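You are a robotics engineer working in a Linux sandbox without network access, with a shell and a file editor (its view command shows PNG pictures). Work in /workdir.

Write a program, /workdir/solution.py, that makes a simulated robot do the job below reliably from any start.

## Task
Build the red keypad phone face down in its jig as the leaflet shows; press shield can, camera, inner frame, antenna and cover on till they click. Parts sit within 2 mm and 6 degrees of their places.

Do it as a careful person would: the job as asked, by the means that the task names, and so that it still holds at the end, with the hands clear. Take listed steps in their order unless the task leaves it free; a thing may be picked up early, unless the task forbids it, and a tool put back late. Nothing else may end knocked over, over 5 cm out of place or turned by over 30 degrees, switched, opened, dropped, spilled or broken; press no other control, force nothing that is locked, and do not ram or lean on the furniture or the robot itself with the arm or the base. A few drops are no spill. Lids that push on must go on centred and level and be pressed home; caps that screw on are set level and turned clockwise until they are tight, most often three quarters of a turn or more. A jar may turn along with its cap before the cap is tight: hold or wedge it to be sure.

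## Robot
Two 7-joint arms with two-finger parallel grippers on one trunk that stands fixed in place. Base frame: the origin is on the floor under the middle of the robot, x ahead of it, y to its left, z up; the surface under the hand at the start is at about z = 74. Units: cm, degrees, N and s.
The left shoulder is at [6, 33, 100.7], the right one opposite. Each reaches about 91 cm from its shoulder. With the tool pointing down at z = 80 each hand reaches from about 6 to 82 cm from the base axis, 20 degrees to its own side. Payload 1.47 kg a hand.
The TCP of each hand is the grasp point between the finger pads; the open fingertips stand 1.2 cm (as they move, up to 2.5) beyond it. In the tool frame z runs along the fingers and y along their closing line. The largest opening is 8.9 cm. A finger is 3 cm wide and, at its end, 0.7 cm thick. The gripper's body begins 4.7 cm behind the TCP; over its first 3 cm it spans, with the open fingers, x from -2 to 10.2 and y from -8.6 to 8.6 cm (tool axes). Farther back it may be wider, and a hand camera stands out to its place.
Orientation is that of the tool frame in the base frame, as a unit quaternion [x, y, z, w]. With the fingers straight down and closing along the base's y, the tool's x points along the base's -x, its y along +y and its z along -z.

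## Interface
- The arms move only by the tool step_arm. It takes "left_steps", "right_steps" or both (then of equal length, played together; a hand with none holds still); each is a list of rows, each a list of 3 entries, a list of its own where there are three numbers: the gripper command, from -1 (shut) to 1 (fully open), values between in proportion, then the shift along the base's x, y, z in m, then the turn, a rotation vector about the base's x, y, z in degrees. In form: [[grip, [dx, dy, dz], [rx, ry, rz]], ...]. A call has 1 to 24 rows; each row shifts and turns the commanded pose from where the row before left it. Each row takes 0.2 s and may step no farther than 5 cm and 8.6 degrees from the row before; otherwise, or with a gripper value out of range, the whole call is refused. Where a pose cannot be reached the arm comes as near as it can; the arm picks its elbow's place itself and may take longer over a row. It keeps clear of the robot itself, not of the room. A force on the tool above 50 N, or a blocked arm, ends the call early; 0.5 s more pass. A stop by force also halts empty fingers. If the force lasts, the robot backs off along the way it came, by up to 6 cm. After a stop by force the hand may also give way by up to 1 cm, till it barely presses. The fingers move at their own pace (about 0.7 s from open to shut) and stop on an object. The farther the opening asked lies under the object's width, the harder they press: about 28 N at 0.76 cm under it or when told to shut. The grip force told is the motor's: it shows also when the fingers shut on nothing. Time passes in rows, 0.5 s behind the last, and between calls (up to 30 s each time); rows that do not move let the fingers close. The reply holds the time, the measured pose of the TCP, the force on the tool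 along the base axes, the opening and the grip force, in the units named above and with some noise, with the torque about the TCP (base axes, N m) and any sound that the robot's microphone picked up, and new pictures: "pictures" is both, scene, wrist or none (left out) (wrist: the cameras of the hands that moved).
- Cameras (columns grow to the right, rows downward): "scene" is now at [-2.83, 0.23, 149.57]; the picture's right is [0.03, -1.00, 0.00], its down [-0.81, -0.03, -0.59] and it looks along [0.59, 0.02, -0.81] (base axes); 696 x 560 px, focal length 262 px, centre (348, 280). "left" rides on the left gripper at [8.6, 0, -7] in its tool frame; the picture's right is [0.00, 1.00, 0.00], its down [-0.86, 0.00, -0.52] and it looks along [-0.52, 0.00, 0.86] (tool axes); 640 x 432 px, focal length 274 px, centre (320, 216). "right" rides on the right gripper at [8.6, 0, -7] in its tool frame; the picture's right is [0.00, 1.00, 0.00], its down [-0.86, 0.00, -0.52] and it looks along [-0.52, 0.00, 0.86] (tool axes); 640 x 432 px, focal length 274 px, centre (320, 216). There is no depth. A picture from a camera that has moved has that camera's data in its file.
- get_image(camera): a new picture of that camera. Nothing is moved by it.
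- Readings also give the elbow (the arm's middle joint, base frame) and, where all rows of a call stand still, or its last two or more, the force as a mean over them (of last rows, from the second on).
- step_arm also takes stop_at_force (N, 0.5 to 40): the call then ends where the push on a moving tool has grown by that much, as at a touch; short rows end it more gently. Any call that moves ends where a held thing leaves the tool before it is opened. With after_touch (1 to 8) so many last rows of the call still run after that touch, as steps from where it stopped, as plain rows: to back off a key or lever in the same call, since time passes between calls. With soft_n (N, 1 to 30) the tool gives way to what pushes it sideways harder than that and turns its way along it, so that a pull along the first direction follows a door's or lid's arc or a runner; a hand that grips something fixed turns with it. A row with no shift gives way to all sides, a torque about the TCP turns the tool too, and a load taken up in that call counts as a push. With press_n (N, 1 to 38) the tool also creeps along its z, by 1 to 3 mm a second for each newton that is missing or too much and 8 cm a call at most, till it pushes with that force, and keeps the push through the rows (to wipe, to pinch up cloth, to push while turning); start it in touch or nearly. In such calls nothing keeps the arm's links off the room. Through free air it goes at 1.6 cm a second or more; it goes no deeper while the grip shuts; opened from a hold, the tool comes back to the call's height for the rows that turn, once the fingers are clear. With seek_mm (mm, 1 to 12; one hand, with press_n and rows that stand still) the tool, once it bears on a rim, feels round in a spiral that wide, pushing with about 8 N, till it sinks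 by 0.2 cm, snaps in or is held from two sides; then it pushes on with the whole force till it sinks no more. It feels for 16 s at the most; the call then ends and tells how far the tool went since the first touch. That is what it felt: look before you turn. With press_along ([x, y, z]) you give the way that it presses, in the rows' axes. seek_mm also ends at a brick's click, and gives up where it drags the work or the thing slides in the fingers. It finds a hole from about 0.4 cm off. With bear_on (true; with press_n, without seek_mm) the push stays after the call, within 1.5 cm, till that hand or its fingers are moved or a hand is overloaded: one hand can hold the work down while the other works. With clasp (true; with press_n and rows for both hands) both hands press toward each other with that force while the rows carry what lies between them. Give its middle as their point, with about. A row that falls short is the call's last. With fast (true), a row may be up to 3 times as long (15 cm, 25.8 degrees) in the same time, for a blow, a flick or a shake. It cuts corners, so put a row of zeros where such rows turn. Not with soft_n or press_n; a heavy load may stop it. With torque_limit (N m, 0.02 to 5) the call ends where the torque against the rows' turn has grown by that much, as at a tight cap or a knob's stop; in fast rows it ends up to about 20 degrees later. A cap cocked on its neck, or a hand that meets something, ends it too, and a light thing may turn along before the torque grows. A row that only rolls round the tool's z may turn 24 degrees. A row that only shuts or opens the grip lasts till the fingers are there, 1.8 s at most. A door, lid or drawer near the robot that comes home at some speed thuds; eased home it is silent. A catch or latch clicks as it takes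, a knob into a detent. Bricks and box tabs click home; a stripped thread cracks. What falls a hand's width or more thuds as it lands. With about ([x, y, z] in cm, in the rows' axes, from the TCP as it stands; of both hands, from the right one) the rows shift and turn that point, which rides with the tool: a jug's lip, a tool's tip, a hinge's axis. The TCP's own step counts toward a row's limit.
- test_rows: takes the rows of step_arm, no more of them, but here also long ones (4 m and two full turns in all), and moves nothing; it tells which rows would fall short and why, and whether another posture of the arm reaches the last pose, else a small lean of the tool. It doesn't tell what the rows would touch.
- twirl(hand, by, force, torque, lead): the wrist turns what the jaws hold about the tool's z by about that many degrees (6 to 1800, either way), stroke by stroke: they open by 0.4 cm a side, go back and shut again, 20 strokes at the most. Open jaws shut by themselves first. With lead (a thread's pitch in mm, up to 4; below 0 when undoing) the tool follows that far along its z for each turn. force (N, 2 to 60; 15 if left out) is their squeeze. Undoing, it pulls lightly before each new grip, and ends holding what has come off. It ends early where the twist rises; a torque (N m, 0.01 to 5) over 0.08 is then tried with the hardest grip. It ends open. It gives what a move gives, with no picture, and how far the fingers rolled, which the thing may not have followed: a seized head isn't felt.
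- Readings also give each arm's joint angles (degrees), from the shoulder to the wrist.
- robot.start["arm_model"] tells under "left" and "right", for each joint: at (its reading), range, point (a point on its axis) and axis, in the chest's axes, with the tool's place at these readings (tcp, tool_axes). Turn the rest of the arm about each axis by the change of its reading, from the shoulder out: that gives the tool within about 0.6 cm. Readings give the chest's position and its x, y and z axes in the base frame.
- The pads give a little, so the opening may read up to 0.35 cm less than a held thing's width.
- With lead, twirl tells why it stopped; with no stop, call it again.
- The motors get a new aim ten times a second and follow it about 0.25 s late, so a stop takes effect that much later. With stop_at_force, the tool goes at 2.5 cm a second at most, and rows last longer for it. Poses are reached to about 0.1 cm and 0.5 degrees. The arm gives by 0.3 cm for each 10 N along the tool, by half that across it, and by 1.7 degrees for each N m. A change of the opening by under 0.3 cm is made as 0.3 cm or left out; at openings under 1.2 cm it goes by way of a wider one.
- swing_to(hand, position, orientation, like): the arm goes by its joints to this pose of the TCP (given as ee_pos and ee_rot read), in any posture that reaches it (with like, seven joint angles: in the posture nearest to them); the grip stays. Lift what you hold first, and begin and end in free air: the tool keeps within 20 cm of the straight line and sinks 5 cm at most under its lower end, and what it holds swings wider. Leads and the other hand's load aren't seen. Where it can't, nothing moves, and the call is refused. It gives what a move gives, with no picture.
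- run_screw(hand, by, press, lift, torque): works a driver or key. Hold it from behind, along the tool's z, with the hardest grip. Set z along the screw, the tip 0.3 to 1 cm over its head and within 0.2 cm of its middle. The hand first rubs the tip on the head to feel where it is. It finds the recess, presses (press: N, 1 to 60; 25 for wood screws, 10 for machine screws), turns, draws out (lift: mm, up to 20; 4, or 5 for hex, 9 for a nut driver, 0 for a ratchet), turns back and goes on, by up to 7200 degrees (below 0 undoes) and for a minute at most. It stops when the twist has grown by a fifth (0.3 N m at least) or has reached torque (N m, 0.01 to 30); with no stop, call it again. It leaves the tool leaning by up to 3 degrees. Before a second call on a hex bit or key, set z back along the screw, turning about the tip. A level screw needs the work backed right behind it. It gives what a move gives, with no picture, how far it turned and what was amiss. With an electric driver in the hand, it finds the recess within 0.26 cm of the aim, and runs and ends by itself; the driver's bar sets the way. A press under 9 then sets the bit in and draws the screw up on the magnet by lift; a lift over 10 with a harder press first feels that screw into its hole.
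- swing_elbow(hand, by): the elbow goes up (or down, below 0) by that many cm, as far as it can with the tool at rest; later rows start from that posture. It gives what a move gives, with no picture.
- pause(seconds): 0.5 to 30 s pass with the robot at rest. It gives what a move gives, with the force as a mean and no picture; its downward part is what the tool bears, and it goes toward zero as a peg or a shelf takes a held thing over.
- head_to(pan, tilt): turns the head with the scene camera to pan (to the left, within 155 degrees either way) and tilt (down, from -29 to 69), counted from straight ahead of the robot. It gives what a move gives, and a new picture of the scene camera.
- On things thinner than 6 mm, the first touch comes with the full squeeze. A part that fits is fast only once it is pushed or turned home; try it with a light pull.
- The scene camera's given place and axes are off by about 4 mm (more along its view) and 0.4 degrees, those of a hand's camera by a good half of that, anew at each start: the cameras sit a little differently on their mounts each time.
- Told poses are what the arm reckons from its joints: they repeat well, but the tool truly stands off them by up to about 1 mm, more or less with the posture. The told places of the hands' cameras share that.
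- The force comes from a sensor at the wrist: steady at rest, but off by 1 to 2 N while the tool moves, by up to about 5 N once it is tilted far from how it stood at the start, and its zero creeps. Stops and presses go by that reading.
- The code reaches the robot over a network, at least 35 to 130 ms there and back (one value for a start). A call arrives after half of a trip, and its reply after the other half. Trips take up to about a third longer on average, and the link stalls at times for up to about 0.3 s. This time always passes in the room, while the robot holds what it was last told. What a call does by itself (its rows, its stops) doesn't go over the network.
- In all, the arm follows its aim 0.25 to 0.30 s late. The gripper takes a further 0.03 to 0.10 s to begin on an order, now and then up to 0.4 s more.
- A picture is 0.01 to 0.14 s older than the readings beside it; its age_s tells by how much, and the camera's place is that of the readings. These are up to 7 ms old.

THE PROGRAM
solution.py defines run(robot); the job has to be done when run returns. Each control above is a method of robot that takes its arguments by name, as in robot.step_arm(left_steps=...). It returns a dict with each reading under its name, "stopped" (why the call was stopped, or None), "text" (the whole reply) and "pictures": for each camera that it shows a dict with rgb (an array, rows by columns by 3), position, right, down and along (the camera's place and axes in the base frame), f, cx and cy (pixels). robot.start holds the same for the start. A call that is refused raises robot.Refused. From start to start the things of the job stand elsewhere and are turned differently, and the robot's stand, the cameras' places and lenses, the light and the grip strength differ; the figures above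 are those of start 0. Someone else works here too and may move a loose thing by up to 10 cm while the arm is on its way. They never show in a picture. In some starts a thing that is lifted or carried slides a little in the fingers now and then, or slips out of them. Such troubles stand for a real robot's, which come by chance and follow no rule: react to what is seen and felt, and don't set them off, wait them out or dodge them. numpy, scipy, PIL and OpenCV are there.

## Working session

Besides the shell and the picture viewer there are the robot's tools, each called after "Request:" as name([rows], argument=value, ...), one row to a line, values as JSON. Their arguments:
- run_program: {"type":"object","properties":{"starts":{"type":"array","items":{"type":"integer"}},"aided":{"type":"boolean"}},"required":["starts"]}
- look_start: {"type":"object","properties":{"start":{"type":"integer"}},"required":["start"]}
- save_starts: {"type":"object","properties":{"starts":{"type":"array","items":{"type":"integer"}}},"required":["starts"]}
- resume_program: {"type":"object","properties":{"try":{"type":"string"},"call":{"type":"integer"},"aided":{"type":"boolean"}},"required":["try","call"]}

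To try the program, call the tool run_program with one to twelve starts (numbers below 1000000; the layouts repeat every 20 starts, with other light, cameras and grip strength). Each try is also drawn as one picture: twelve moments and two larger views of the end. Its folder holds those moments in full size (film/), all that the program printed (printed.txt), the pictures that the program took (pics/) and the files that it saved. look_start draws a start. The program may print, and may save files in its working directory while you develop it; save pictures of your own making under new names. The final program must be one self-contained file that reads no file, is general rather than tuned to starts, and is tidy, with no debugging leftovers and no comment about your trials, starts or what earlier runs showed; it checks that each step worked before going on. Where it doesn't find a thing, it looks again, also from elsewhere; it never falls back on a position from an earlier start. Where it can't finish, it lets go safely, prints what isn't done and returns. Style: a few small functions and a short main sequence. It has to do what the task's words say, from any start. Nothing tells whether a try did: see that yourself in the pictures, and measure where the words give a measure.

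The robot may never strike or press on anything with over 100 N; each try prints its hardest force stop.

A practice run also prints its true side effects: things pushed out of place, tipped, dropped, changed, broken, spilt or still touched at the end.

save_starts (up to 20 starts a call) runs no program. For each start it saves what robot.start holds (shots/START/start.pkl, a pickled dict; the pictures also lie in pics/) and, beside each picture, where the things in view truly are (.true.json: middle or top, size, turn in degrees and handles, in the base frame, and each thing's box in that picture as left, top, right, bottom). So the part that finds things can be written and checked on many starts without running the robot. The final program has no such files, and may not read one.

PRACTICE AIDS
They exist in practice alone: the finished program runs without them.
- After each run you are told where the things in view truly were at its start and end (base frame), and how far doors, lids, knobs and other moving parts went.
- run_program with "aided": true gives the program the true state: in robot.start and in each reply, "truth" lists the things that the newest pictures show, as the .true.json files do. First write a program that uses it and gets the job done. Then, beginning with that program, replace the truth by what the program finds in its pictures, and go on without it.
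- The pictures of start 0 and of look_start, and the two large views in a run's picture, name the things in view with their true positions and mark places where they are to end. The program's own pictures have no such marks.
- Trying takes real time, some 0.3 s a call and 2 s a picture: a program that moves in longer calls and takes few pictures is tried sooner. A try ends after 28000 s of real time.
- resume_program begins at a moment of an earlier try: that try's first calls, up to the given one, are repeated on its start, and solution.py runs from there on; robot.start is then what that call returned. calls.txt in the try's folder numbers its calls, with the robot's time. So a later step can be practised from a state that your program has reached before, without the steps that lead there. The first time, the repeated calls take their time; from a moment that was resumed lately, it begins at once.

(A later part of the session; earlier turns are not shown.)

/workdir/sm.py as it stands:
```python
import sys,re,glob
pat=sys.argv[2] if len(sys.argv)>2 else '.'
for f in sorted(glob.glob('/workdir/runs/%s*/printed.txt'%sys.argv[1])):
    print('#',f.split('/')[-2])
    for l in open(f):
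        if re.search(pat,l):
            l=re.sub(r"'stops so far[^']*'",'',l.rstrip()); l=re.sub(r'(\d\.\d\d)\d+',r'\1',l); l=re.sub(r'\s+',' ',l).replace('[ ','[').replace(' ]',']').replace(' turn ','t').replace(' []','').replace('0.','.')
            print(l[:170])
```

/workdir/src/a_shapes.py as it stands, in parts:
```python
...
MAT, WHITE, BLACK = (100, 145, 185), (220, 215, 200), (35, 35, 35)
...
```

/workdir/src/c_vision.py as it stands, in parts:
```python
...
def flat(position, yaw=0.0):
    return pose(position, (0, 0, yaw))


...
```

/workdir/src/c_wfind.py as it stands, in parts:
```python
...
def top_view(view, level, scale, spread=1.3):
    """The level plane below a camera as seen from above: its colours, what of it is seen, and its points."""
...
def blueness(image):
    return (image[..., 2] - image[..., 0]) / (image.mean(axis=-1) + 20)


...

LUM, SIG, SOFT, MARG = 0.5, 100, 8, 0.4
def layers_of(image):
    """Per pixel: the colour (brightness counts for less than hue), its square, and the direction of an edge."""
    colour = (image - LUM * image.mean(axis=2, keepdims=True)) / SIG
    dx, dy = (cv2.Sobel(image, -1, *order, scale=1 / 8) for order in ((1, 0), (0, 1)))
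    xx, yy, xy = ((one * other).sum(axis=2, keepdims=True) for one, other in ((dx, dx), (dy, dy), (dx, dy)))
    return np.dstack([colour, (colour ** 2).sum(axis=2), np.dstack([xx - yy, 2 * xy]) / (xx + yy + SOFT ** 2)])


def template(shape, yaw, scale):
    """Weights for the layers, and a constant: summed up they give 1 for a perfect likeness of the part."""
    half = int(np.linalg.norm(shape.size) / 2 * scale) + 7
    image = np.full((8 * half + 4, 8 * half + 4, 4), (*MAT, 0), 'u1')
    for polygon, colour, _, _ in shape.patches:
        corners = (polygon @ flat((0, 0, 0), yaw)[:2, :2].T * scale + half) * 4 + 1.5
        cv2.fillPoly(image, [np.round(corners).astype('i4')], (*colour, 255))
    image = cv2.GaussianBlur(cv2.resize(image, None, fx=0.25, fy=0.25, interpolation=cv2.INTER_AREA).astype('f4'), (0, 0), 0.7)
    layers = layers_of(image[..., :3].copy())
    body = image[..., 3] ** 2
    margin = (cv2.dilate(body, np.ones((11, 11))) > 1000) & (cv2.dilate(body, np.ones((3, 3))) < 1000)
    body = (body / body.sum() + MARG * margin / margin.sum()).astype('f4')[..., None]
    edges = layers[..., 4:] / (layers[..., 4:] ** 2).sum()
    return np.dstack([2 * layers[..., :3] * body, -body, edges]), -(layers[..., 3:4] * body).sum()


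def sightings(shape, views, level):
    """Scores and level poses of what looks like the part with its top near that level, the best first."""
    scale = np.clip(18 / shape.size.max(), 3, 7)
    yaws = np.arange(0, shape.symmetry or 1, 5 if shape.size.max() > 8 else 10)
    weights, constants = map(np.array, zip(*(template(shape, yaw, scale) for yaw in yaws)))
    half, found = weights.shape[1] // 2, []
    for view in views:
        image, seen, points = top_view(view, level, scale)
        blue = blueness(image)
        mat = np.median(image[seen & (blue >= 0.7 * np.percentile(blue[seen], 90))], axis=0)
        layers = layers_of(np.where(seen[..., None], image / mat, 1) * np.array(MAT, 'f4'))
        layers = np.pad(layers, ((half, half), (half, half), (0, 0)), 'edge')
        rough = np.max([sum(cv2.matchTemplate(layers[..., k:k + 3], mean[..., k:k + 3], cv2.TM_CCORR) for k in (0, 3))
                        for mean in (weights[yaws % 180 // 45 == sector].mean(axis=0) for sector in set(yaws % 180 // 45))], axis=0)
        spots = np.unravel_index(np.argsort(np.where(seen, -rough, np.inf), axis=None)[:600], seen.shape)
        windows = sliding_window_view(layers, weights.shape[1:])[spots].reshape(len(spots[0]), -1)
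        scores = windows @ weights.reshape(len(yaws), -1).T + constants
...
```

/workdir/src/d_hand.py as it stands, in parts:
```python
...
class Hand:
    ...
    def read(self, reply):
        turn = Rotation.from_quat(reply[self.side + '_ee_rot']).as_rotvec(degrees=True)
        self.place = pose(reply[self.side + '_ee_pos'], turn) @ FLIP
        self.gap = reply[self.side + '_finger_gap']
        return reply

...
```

View /workdir/v/a.png

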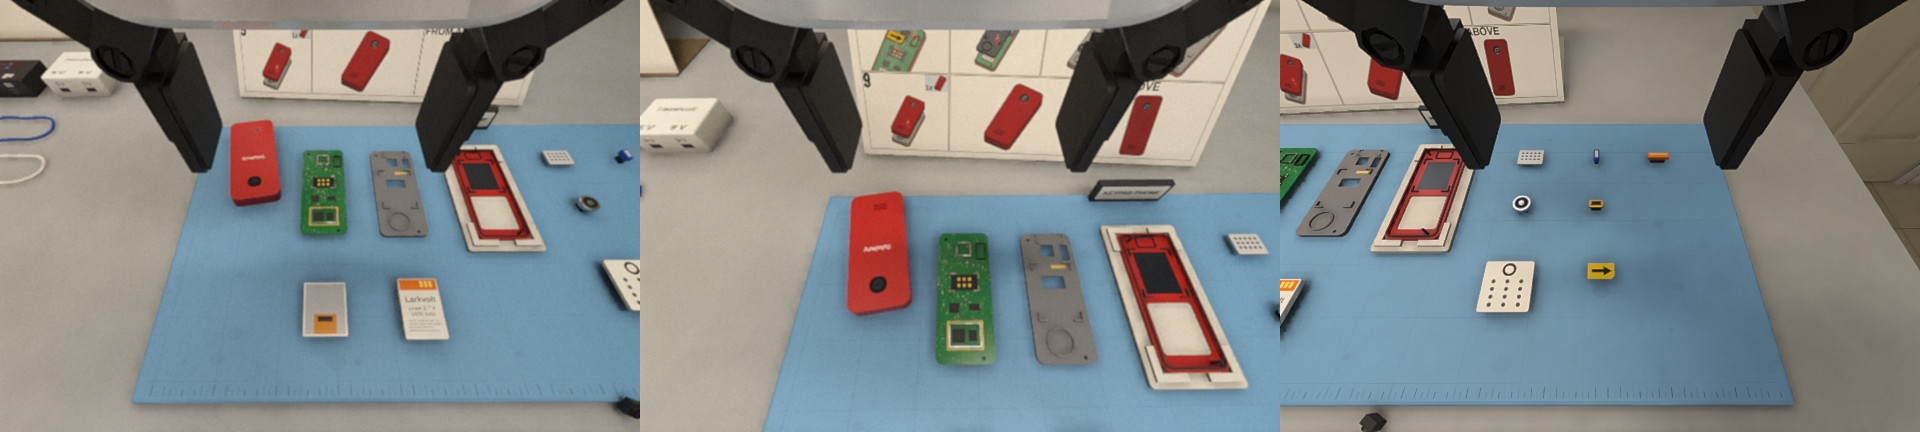

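```bash
cd /workdir && python sm.py 009 '=====|gap|held |NOT|down|seek' | cut -c1-130 | head -50; python - <<'EOF'
import re,glob
for name in ['keymat','screen','earpiece','main board','shield can','camera','sim card','motor','inner frame','antenna','loudspeaker','battery','cover']:
    print('==',name)
    for f in sorted(glob.glob('/workdir/runs/011*/printed.txt')):
        t=open(f).read().split('===== ')
        b=[x for x in t if x.startswith(name)]
        if not b: continue
        def g(tag,k=0):
            m=[l for l in b[0].split('\n') if l.startswith(tag+' ')]
            if len(m)<=k or not m: return None
            return [float(x) for x in re.findall(r'-?\d+\.\d*',m[k])]
        d,r,fe,ru,h=g('DROP'),g('RUBBED'),g('feel'),g('rub'),g('hover')
        if not ru: continue
        F=lambda v:'%5.2f %5.2f %5.2f|%4.0f%4.0f'%tuple(v[:5])
        print('  %3s hov %5.2f %5.2f'%(f.split('start')[1][:2].strip('/'),h[0],h[1]),'drop',F(d),'feel %5.2f>%5.2f'%(fe[2],ru[2]),'rub',F(r),'snap' if 'snap' in b[0] else '')
EOF
```

```text
# 009_start2
keymat 0 sq .12 depth .4 .42 gap 4.48 4.48 F 17.8 18.1 [.3, -.2, .4] dz .01 True None None
keymat 0 sq .12 depth .32 .37 gap 4.51 4.51 F 18.0 18.1 [.4, -.1, -.1] dz .00 True None None
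keymat 0 sq .12 depth .25 .22 gap 4.4 4.4 F .0 .0 [.2, -.4, .0] dz .00 False None None
keymat 0 sq .3 depth .4 .42 gap 4.51 4.51 F 18.0 18.0 [.2, -.3, .0] dz .01 True None None
keymat 0 sq .3 depth .32 .3 gap 4.48 4.48 F 18.7 17.8 [.3, -.1, .1] dz .01 True None None
keymat 0 sq .3 depth .25 .23 gap 4.31 4.31 F .0 .0 [.3, .1, .0] dz -.02 False stopped in row 1 (right hand): the held thing left t
keymat 0 sq .8 depth .4 .4 gap 4.51 4.51 F 27.2 27.2 [.2, -.3, .1] dz .00 True None None
keymat 0 sq .8 depth .32 .33 gap 4.48 4.48 F 27.1 27.5 [.3, -.2, -.2] dz -.01 True None None
keymat 0 sq .8 depth .25 .24 gap 3.67 3.67 F .0 .1 [.3, -.1, .2] dz -.03 False None None
sim card 0 sq .12 depth .4 .39 gap 2.49 2.49 F 27.3 27.7 [.3, -.3, .0] dz .01 True None None
sim card 0 sq .12 depth .32 .35 gap 2.49 2.49 F 18.5 27.3 [.5, .0, .0] dz .00 True None None
sim card 0 sq .12 depth .25 .26 gap 2.49 2.49 F 27.4 27.2 [.5, -.4, .1] dz .00 True None None
sim card 0 sq .12 depth .19 .18 gap 2.41 2.35 F .8 .1 [.2, .4, .9] dz .02 False None None
sim card 0 sq .3 depth .4 .39 gap 2.49 2.49 F 17.8 17.5 [.3, .1, -.1] dz .00 True None None
sim card 0 sq .3 depth .32 .29 gap 2.16 2.16 F .2 .1 [.3, .0, -.2] dz .10 False stopped in row 1 (right hand): the held thing left
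sim card 0 sq .8 depth .4 .42 gap 2.49 2.49 F 27.1 27.1 [.7, 2.4, -.1] dz .03 True None None
sim card 0 sq .8 depth .32 .3 gap 1.68 1.68 F .0 .1 [.4, .5, 4.5] dz .16 False None None
earpiece 0 sq .12 depth .4 .44 gap 1.6 1.6 F 16.9 17.1 [.5, .0, .0] dz .01 True None None
earpiece 0 sq .12 depth .32 .35 gap 1.6 1.6 F 16.9 17.3 [.5, -.1, -.1] dz .01 True None None
earpiece 0 sq .12 depth .25 .3 gap 1.6 1.6 F 16.5 16.8 [.2, -.1, .0] dz .00 True None None
earpiece 0 sq .12 depth .19 .16 gap 1.6 1.6 F 16.6 17.4 [.4, .1, .1] dz -.03 True None None
earpiece 0 sq .12 depth .13 .16 gap 1.6 1.6 F 16.8 17.3 [.3, .0, .1] dz -.01 True None None
earpiece 0 sq .3 depth .4 .42 gap 1.6 1.6 F 17.7 17.9 [.3, .0, .1] dz .00 True None None
earpiece 0 sq .3 depth .32 .3 gap 1.6 1.6 F 17.2 17.9 [.0, -.1, .2] dz .01 True None None
earpiece 0 sq .3 depth .25 .21 gap 1.6 1.6 F 17.5 17.7 [.4, -.1, .1] dz .00 True None None
earpiece 0 sq .3 depth .19 .18 gap 1.6 1.6 F 17.9 17.8 [.4, .2, -.1] dz .00 True None None
earpiece 0 sq .3 depth .13 .1 gap 1.23 1.23 F .2 .1 [-.1, -.4, .4] dz .02 False None None
earpiece 0 sq .8 depth .4 -.5 gap 1.4 1.4 F 27.8 17.0 [-3.1, -8.3, 8.5] dz .01 True None stopped in row 1 (right hand): the held t
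earpiece 0 sq .8 depth .32 -.52 gap 1.4 1.4 F 17.4 16.9 [-2.0, -4.1, 6.4] dz .00 True None None
earpiece 0 sq .8 depth .25 -.49 gap 1.43 1.43 F 19.5 19.4 [-1.5, -4.5, 36.1] dz .03 True None None
earpiece 0 sq .8 depth .19 -.5 gap 1.4 1.4 F 17.6 18.1 [-1.5, -5.4, 33.9] dz .00 True None None
earpiece 0 sq .8 depth .13 -.49 gap 1.4 1.4 F 18.5 18.7 [-4.9, -7.0, 31.5] dz .01 True None None
earpiece -.95 sq .12 depth .4 .37 gap 1.51 1.43 F 1.2 .0 [-.1, 1.1, -.2] dz .00 False None None
earpiece -.95 sq .3 depth .4 .45 gap 1.48 1.29 F 5.1 .1 [.2, 1.3, .0] dz .00 False None None
earpiece -.95 sq .8 depth .4 .4 gap 1.43 1.43 F 16.5 16.9 [-.5, 2.3, 2.7] dz .05 True None None
earpiece -.95 sq .8 depth .32 .33 gap 1.43 1.4 F 16.6 16.6 [-.4, -2.6, .4] dz -.03 True None None
earpiece -.95 sq .8 depth .25 .22 gap 1.4 1.4 F 16.5 16.8 [-.3, -2.6, .4] dz -.02 True None None
earpiece -.95 sq .8 depth .19 .18 gap 1.12 1.12 F 13.6 13.4 [.4, 2.9, -.3] dz .02 True None None
earpiece -.95 sq .8 depth .13 .11 gap 1.12 1.12 F 13.5 14.3 [-.5, .0, -.2] dz .01 True None None
shield can 0 sq .12 depth .4 .43 gap 3.0 3.0 F 18.0 18.3 [-.2, .2, -.2] dz -.01 True None None
shield can 0 sq .12 depth .32 .31 gap 3.0 3.0 F 18.6 19.1 [-.1, .2, -.1] dz .00 True None None
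shield can 0 sq .12 depth .25 .29 gap 3.0 3.0 F 3.6 3.3 [-.3, .2, -.2] dz .11 True None None
shield can 0 sq .12 depth .19 .2 gap 3.0 3.0 F 27.4 27.1 [-.1, .0, .0] dz .01 True None None
shield can 0 sq .12 depth .13 .11 gap 2.91 2.88 F .8 .0 [-.1, .0, .9] dz .04 False None None
shield can 0 sq .3 depth .4 .39 gap 3.0 3.0 F 16.6 16.4 [-.1, .2, -.1] dz .01 True None None
shield can 0 sq .3 depth .32 .29 gap 3.0 3.0 F 16.9 16.2 [-.2, .2, .0] dz -.01 True None None
shield can 0 sq .3 depth .25 .26 gap 3.0 3.0 F 18.2 19.1 [-.2, .1, -.2] dz -.02 True None None
shield can 0 sq .3 depth .19 .22 gap 3.0 3.0 F 16.5 16.8 [-.1, -.1, -.1] dz -.01 True None None
shield can 0 sq .3 depth .13 .12 gap 2.72 2.63 F 1.8 .1 [-1.4, -2.5, 4.3] dz .12 False None None
== keymat
    1 hov  0.04 -0.09 drop -0.02 -0.08  0.11|  -3  -0 feel -0.09>-0.20 rub  0.03 -0.06  0.01|  -0  -0 
   10 hov -0.11  0.06 drop -0.15  0.04  0.23|   2   2 feel  0.08> 0.05 rub -0.23 -0.06  0.13|  -0   2 
   12 hov -0.10  0.06 drop -0.10 -0.01  0.12|  -0   0 feel -0.13>-0.13 rub -0.04 -0.01  0.11|   0   0 
   13 hov  0.00 -0.04 drop -0.04 -0.05  0.14|  -2  -0 feel -0.09>-0.07 rub  0.02 -0.05  0.03|  -0  -0 
   18 hov -0.02 -0.07 drop -0.05 -0.03  0.10|   0   0 feel -0.15>-0.16 rub -0.06 -0.04  0.11|   0   0 
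    2 hov  0.11  0.01 drop  0.09  0.05  0.19|   2  -2 feel  0.08> 0.04 rub  0.19 -0.05  0.11|   0  -2 
== screen
    1 hov -0.08 -0.05 drop -0.05 -0.02  0.16|  -1   3 feel  0.16>-0.02 rub -0.05 -0.03  0.03|  -0  -0 
   10 hov  0.09  0.08 drop  0.01  0.07  0.21|   3  -0 feel  0.15> 0.01 rub -0.01  0.02  0.06|   0   0 
   12 hov -0.11 -0.09 drop -0.10 -0.09  0.28|  -0  -0 feel  0.13>-0.03 rub -0.04 -0.02  0.05|  -0  -0 
   13 hov -0.10 -0.01 drop -0.16  0.07  0.31|  -0  -0 feel  0.14>-0.04 rub -0.04 -0.04  0.04|  -0  -0 
   18 hov  0.10 -0.06 drop  0.07  0.07  0.29|   0  -3 feel  0.22> 0.23 rub  0.08  0.06  0.27|   0  -3 
    2 hov  0.05  0.10 drop  0.05  0.12  0.16|   3  -1 feel  0.10> 0.10 rub -0.02  0.10  0.15|   3  -0 
== earpiece
    1 hov -0.02 -0.13 drop -0.16 -0.24  0.21|   0  -1 feel  0.07>-0.10 rub -0.02  0.01  0.04|  -1  -1 
   10 hov  0.04  0.09 drop -0.02  0.02  0.28|   7  12 feel  0.09> 0.08 rub -0.01  0.07  0.12|   7  -1 
   12 hov  0.03 -0.04 drop -0.04 -0.02  0.18|  -0  11 feel  0.14>-0.02 rub -0.01  0.02  0.01|  -1  -1 
   13 hov -0.06 -0.02 drop -0.06  0.00  0.11|   0  11 feel  0.14> 0.02 rub -0.01 -0.02  0.01|  -0   0 
   18 hov  0.06  0.06 drop  0.00  0.11  0.22|   1  -1 feel  0.14>-0.06 rub -0.03  0.00  0.10|  -1  -1 
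    2 hov -0.05  0.04 drop -0.18  0.12  0.23|  -0  -1 feel  0.17> 0.04 rub  0.04  0.15  0.07|   7  -1 
== main board
    1 hov -0.01  0.01 drop -0.04 -0.01  0.02|  -0   0 feel -0.26>-0.26 rub -0.05 -0.02  0.04|  -0   0 
   10 hov -0.01  0.02 drop -0.05  0.01  0.19|   0  -0 feel -0.22>-0.28 rub -0.09 -0.00  0.14|  -1   1 
   12 hov -0.02  0.04 drop -0.01  0.03  0.09|  -1   0 feel -0.27>-0.27 rub -0.01 -0.04  0.03|   0   0 
   13 hov  0.02 -0.03 drop -0.04  0.01  0.08|  -1   0 feel -0.26>-0.25 rub -0.08 -0.01  0.08|  -1   0 
   18 hov -0.01 -0.01 drop -0.06  0.04  0.13|  -2   1 feel -0.27>-0.26 rub -0.06  0.06  0.13|  -3   1 
    2 hov  0.01  0.00 drop -0.03 -0.01  0.16|   1   0 feel -0.21>-0.18 rub -0.04 -0.02  0.11|  -0  -0 
== shield can
    1 hov -0.02 -0.09 drop -0.29 -0.27  0.08|   2  -4 feel -0.11>-0.10 rub -0.40 -0.34  0.11|   2  -5 
   10 hov -0.07 -0.09 drop -0.00  0.01  0.11|  -1  -1 feel  0.06> 0.06 rub -0.04 -0.04  0.17|  -0  -0 snap
   12 hov -0.01 -0.01 drop  0.20 -0.04 -0.10|  -2   0 feel -0.24>-0.23 rub  0.21 -0.03 -0.14|  -2  -3 
   13 hov -0.09 -0.10 drop -0.33 -0.08  0.10|   2  -4 feel  0.04> 0.06 rub -0.37 -0.01  0.07|   1  -4 
   18 hov  0.06  0.09 drop -0.03 -0.00  0.15|   0  -0 feel -0.05>-0.07 rub -0.01 -0.04  0.14|  -0  -0 snap
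    2 hov -0.02 -0.06 drop  0.00  0.00  0.14|  -1  -1 feel -0.03>-0.03 rub -0.01 -0.03  0.10|  -0  -0 snap
== camera
    1 hov  0.07  0.09 drop  0.04  0.01  0.12|   1  -0 feel -0.20>-0.20 rub  0.09 -0.00  0.09|   0  -1 snap
   10 hov  0.03  0.11 drop  0.07  0.01  0.15|   2   9 feel  0.05> 0.05 rub  0.08  0.02  0.04|  -0  -0 snap
   12 hov  0.16 -0.03 drop  0.57  0.16 -0.66|   2   0 feel  0.11> 0.06 rub  0.60  0.15 -0.58|  -5   2 
   13 hov  0.10  0.06 drop  0.06  0.02  0.17|  -0   9 feel  0.06> 0.06 rub  0.06 -0.01  0.17|   3   9 snap
   18 hov -0.05 -0.10 drop -0.08  0.04  0.17|  -3  -3 feel -0.02>-0.03 rub  0.10  0.11  0.03| -11  -2 snap
    2 hov  0.04  0.04 drop  0.04  0.00  0.12|   1   2 feel  0.06> 0.05 rub -0.00  0.01  0.13|  -1  -0 snap
== sim card
    1 hov -0.10 -0.03 drop -0.09  0.03  0.02|  -1   0 feel -0.21>-0.20 rub -0.08  0.01  0.00|  -0   1 
   10 hov -0.12  0.12 drop -0.02  0.09  0.08|   3  -1 feel  0.05>-0.08 rub  0.01 -0.04  0.01|  -1  -0 
   12 hov -0.15  0.04 drop -0.04  0.03  0.06|  -1   4 feel  0.06>-0.10 rub -0.01 -0.04 -0.04|   1  -3 
   13 hov  0.06 -0.14 drop  0.07 -0.09  0.15|  -4  -8 feel  0.12>-0.07 rub  0.02 -0.00  0.00|  -1  -2 
   18 hov  0.03  0.12 drop -0.02  0.15  0.09|   3  -1 feel -0.06>-0.10 rub  0.04  0.06  0.06|   4  -3 
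    2 hov  0.05 -0.00 drop  0.05 -0.03  0.07|  -1  -7 feel  0.00> 0.01 rub  0.06 -0.10  0.09|  -4  -4 
== motor
    1 hov -0.04  0.02 drop -0.07  0.14  0.20|   2  -2 feel -0.05>-0.04 rub -0.04 -0.01  0.04|   1   8 
   12 hov -0.03 -0.07 drop -1.05 -0.38  1.35|   1 -10 feel  0.42> 0.36 rub -0.17 -0.13 -0.01|  -2  -3 
   13 hov  0.04  0.03 drop  0.16 -0.04 -0.19|  -2  -2 feel -0.06>-0.05 rub  0.20 -0.01 -0.29|  -2  -4 
   18 hov -0.12  0.06 drop -0.05 -0.00  0.12|   3   8 feel  0.04>-0.23 rub  0.13  0.00 -0.18| -10  -4 
    2 hov  0.07 -0.03 drop  0.04 -0.01  0.13|  -1 -12 feel  0.19>-0.05 rub  0.04 -0.03 -0.13| -12  -2 
== inner frame
    1 hov  0.06 -0.01 drop -0.05  0.02  0.11|   0   0 feel  0.04> 0.03 rub -0.06  0.01  0.13|   0   0 snap
   12 hov -0.12 -0.00 drop -0.11  0.08  0.36|  -3  -3 feel  0.32> 0.32 rub -0.24  0.09  0.37|  -4  -2 
   13 hov  0.02  0.02 drop  0.00  0.02  0.13|   0   0 feel  0.06> 0.02 rub -0.07 -0.00  0.13|   0   0 snap
   18 hov  0.04  0.05 drop -0.02  0.04  0.11|   0  -0 feel  0.02> 0.01 rub  0.04  0.07  0.08|   0  -0 snap
    2 hov  0.05  0.02 drop  0.05  0.06  0.10|   0   0 feel -0.00>-0.00 rub  0.06  0.05  0.09|   0   0 snap
== antenna
    1 hov  0.10  0.03 drop -0.01  0.00  0.26|  -9  -4 feel -0.27>-0.26 rub  0.01 -0.06  0.18|  -2  -5 snap
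   13 hov -0.08 -0.08 drop  0.05 -0.04  0.20|  -2  -2 feel  0.01>-0.02 rub -0.01 -0.08  0.20|  -1  -6 snap
   18 hov -0.09 -0.13 drop -0.23 -0.11  0.17|  -0   5 feel  0.01> 0.01 rub -0.04 -0.08  0.25|  -5  -1 snap
    2 hov  0.08 -0.07 drop  0.06 -0.05  0.12|  -0  -2 feel  0.11> 0.11 rub  0.05 -0.07  0.14|  -0  -2 snap
== loudspeaker
    1 hov  0.06 -0.11 drop -0.01 -0.11  0.12|  -8   5 feel -0.19>-0.18 rub  0.06 -0.04  0.02|   0   1 
   13 hov -0.08 -0.10 drop -0.04 -0.06  0.11|  -5   7 feel -0.08>-0.07 rub  0.05 -0.02  0.02|  -0   1 
   18 hov  0.05  0.07 drop  0.07  0.02  0.02|   7   2 feel  0.03>-0.10 rub  0.04 -0.09  0.10|  -0   1 
    2 hov  0.08  0.01 drop  0.09  0.08 -0.08|   0   0 feel -0.02>-0.03 rub  0.09 -0.00 -0.04|  -0   0 
== battery
    1 hov -0.01  0.00 drop -0.02 -0.09  0.06|  -1   2 feel  0.15>-0.04 rub -0.06 -0.05 -0.07|  -1  -1 
   13 hov -0.03 -0.10 drop -0.03 -0.21  0.04|  -4  -1 feel  0.10> 0.08 rub -0.05 -0.39  0.11|  -5  -1 
   18 hov -0.07  0.01 drop -0.04 -0.04 -0.04|  -1  -1 feel -0.03>-0.03 rub -0.09  0.02 -0.04|  -1  -1 
    2 hov  0.04 -0.10 drop  0.04 -0.19  0.07|  -5  -1 feel  0.12> 0.11 rub  0.20 -0.10 -0.37|  -6  -4 
== cover
    1 hov -0.04  0.06 drop -0.01  0.07 -0.01|   0  -0 feel -0.06>-0.06 rub -0.00 -0.00 -0.02|  -0  -0 snap
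   13 hov -0.02 -0.05 drop  0.07  0.05  0.09|  -3  -0 feel  0.04> 0.05 rub  0.04  0.01  0.08|  -3  -0 
   18 hov  0.06 -0.07 drop  0.01  0.07  0.07|  -0  -1 feel  0.01> 0.01 rub  0.04 -0.00  0.10|  -0  -1 snap
    2 hov  0.01 -0.07 drop  0.02 -0.01  0.18|  -2  -0 feel  0.12> 0.10 rub -0.00  0.02  0.18|  -2  -0 
```

```bash
cd /workdir && python - <<'EOF'
s=open('src/c_wfind.py').read()
a=s.index('LUM, SIG, SOFT')
s=s[:a]+'''def layers_of(image):
    """Per pixel: the colour (brightness counts for less than hue), its square, and the direction of an edge."""
    colour = (image - 0.5 * image.mean(axis=2, keepdims=True)) / 100
    dx, dy = (cv2.Sobel(image, -1, *order, scale=1 / 8) for order in ((1, 0), (0, 1)))
    xx, yy, xy = ((one * other).sum(axis=2, keepdims=True) for one, other in ((dx, dx), (dy, dy), (dx, dy)))
    return np.dstack([colour, (colour ** 2).sum(axis=2), np.dstack([xx - yy, 2 * xy]) / (xx + yy + 64)])


def template(shape, yaw, scale):
    """Weights for the layers and a constant, which add up to 1 for a perfect likeness of the part."""
    half = int(np.linalg.norm(shape.size) / 2 * scale) + 7
    image = np.full((8 * half + 4, 8 * half + 4, 4), (*MAT, 0), 'u1')
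    for polygon, colour, _, _ in shape.patches:
        corners = (polygon @ flat((0, 0, 0), yaw)[:2, :2].T * scale + half) * 4 + 1.5
        cv2.fillPoly(image, [np.round(corners).astype('i4')], (*colour, 255))
    image = cv2.resize(image, None, fx=0.25, fy=0.25, interpolation=cv2.INTER_AREA)
    image = cv2.GaussianBlur(image.astype('f4'), (0, 0), 0.7)
    layers, body = layers_of(image[..., :3].copy()), image[..., 3] ** 2
    margin = (cv2.dilate(body, np.ones((11, 11))) > 1000) & (cv2.dilate(body, np.ones((3, 3))) < 1000)
    area = (body / body.sum() + 0.15 * margin / margin.sum()).astype('f4')[..., None]
    edges = layers[..., 4:] / (layers[..., 4:] ** 2).sum()
    return np.dstack([2 * layers[..., :3] * area, -area, edges]), -(layers[..., 3:4] * area).sum()


def best_matches(layers, seen, yaws, weights, constants):
    """The most promising pixels, found with the mean templates of a few sectors, and their scores by yaw."""
    layers = np.pad(layers, [(weights.shape[1] // 2,) * 2] * 2 + [(0, 0)], 'edge')
    sectors = yaws % 180 // 45
    means = [weights[sectors == sector].mean(axis=0) for sector in set(sectors)]
    rough = np.max([sum(cv2.matchTemplate(layers[..., k:k + 3], mean[..., k:k + 3], cv2.TM_CCORR) for k in (0, 3))
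                    for mean in means], axis=0)
    spots = np.unravel_index(np.argsort(np.where(seen, -rough, np.inf), axis=None)[:800], seen.shape)
    windows = sliding_window_view(layers, weights.shape[1:])[spots]
    return spots, windows.reshape(len(windows), -1) @ weights.reshape(len(yaws), -1).T + constants


def sightings(shape, views, level):
    """Scores and level poses of what looks like the part with its top near that level, the best first."""
    scale = np.clip(18 / shape.size.max(), 3, 7)
    yaws = np.arange(0, shape.symmetry or 1, 5 if shape.size.max() > 8 else 10)
    weights, constants = map(np.array, zip(*(template(shape, yaw, scale) for yaw in yaws)))
    found = []
    for view in views:
        image, seen, points = top_view(view, level, scale)
        blue = blueness(image)
        mat = np.median(image[seen & (blue >= np.percentile(blue[seen], 90) - 0.12)], axis=0)
        layers = layers_of(np.where(seen[..., None], image / (mat + 1), 1) * np.array(MAT, 'f4'))
        spots, scores = best_matches(layers, seen, yaws, weights, constants)
        rays = points[spots] - view.camera[:3, 3]
        slant = (rays[:, :2] ** 2).sum(axis=1) / rays[:, 2] ** 2
        found += zip(scores.max(axis=1) - 0.05 * slant, points[spots], yaws[scores.argmax(axis=1)])
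    distinct = []
    for score, point, yaw in sorted(found, key=lambda sighting: -sighting[0]):
        if score > 0.2 and all(np.linalg.norm(point - other[:3, 3]) > 2 for _, other in distinct):
            distinct.append((score, flat(point, yaw)))
    return distinct
'''
open('src/c_wfind.py','w').write(s)
EOF
export OPENBLAS_NUM_THREADS=1; time EX=1 timeout 550 python -u t4.py '01[13]*' | grep -v '\]  *[0-9]*s$'
```

```text
013_start14 mat [-0.2  0.2]  cam 24/24 RANK1@[-16.  -1.] Y-22; 11s
013_start16 mat [-0.2 -0.8]  MISS camera [0.59]; 11s
013_start5 mat [0.8 0.2]  cam 41/69 RANK1@[-12.  -1.] Y17; 10s
013_start7 mat [0.8 0.2]  cam 47/27 Y15; 11s
013_start8 mat [0.8 0.2]  cam 53/58 RANK1@[-16.  -3.]; 13s
shell        true min 0.49 med 0.66 | other med 0.00 max 0.00
keymat       true min 0.62 med 0.75 | other med 0.00 max 0.00
screen       true min 0.74 med 0.84 | other med 0.00 max 0.00
earpiece     true min 0.74 med 0.84 | other med 0.00 max 0.00
main board   true min 0.34 med 0.64 | other med 0.00 max 0.00
shield can   true min 0.63 med 0.80 | other med 0.00 max 0.21
camera       true min 0.24 med 0.70 | other med 0.21 max 0.69
sim card     true min 0.66 med 0.81 | other med 0.00 max 0.00
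motor        true min 0.52 med 0.63 | other med 0.00 max 0.32
inner frame  true min 0.60 med 0.73 | other med 0.27 max 0.54
antenna      true min 0.53 med 0.65 | other med 0.00 max 0.00
loudspeaker  true min 0.74 med 0.82 | other med 0.00 max 0.47
battery      true min 0.66 med 0.84 | other med 0.00 max 0.00
cover        true min 0.44 med 0.66 | other med 0.00 max 0.00
real	1m46.147s
user	3m20.086s
sys	0m4.439s
```

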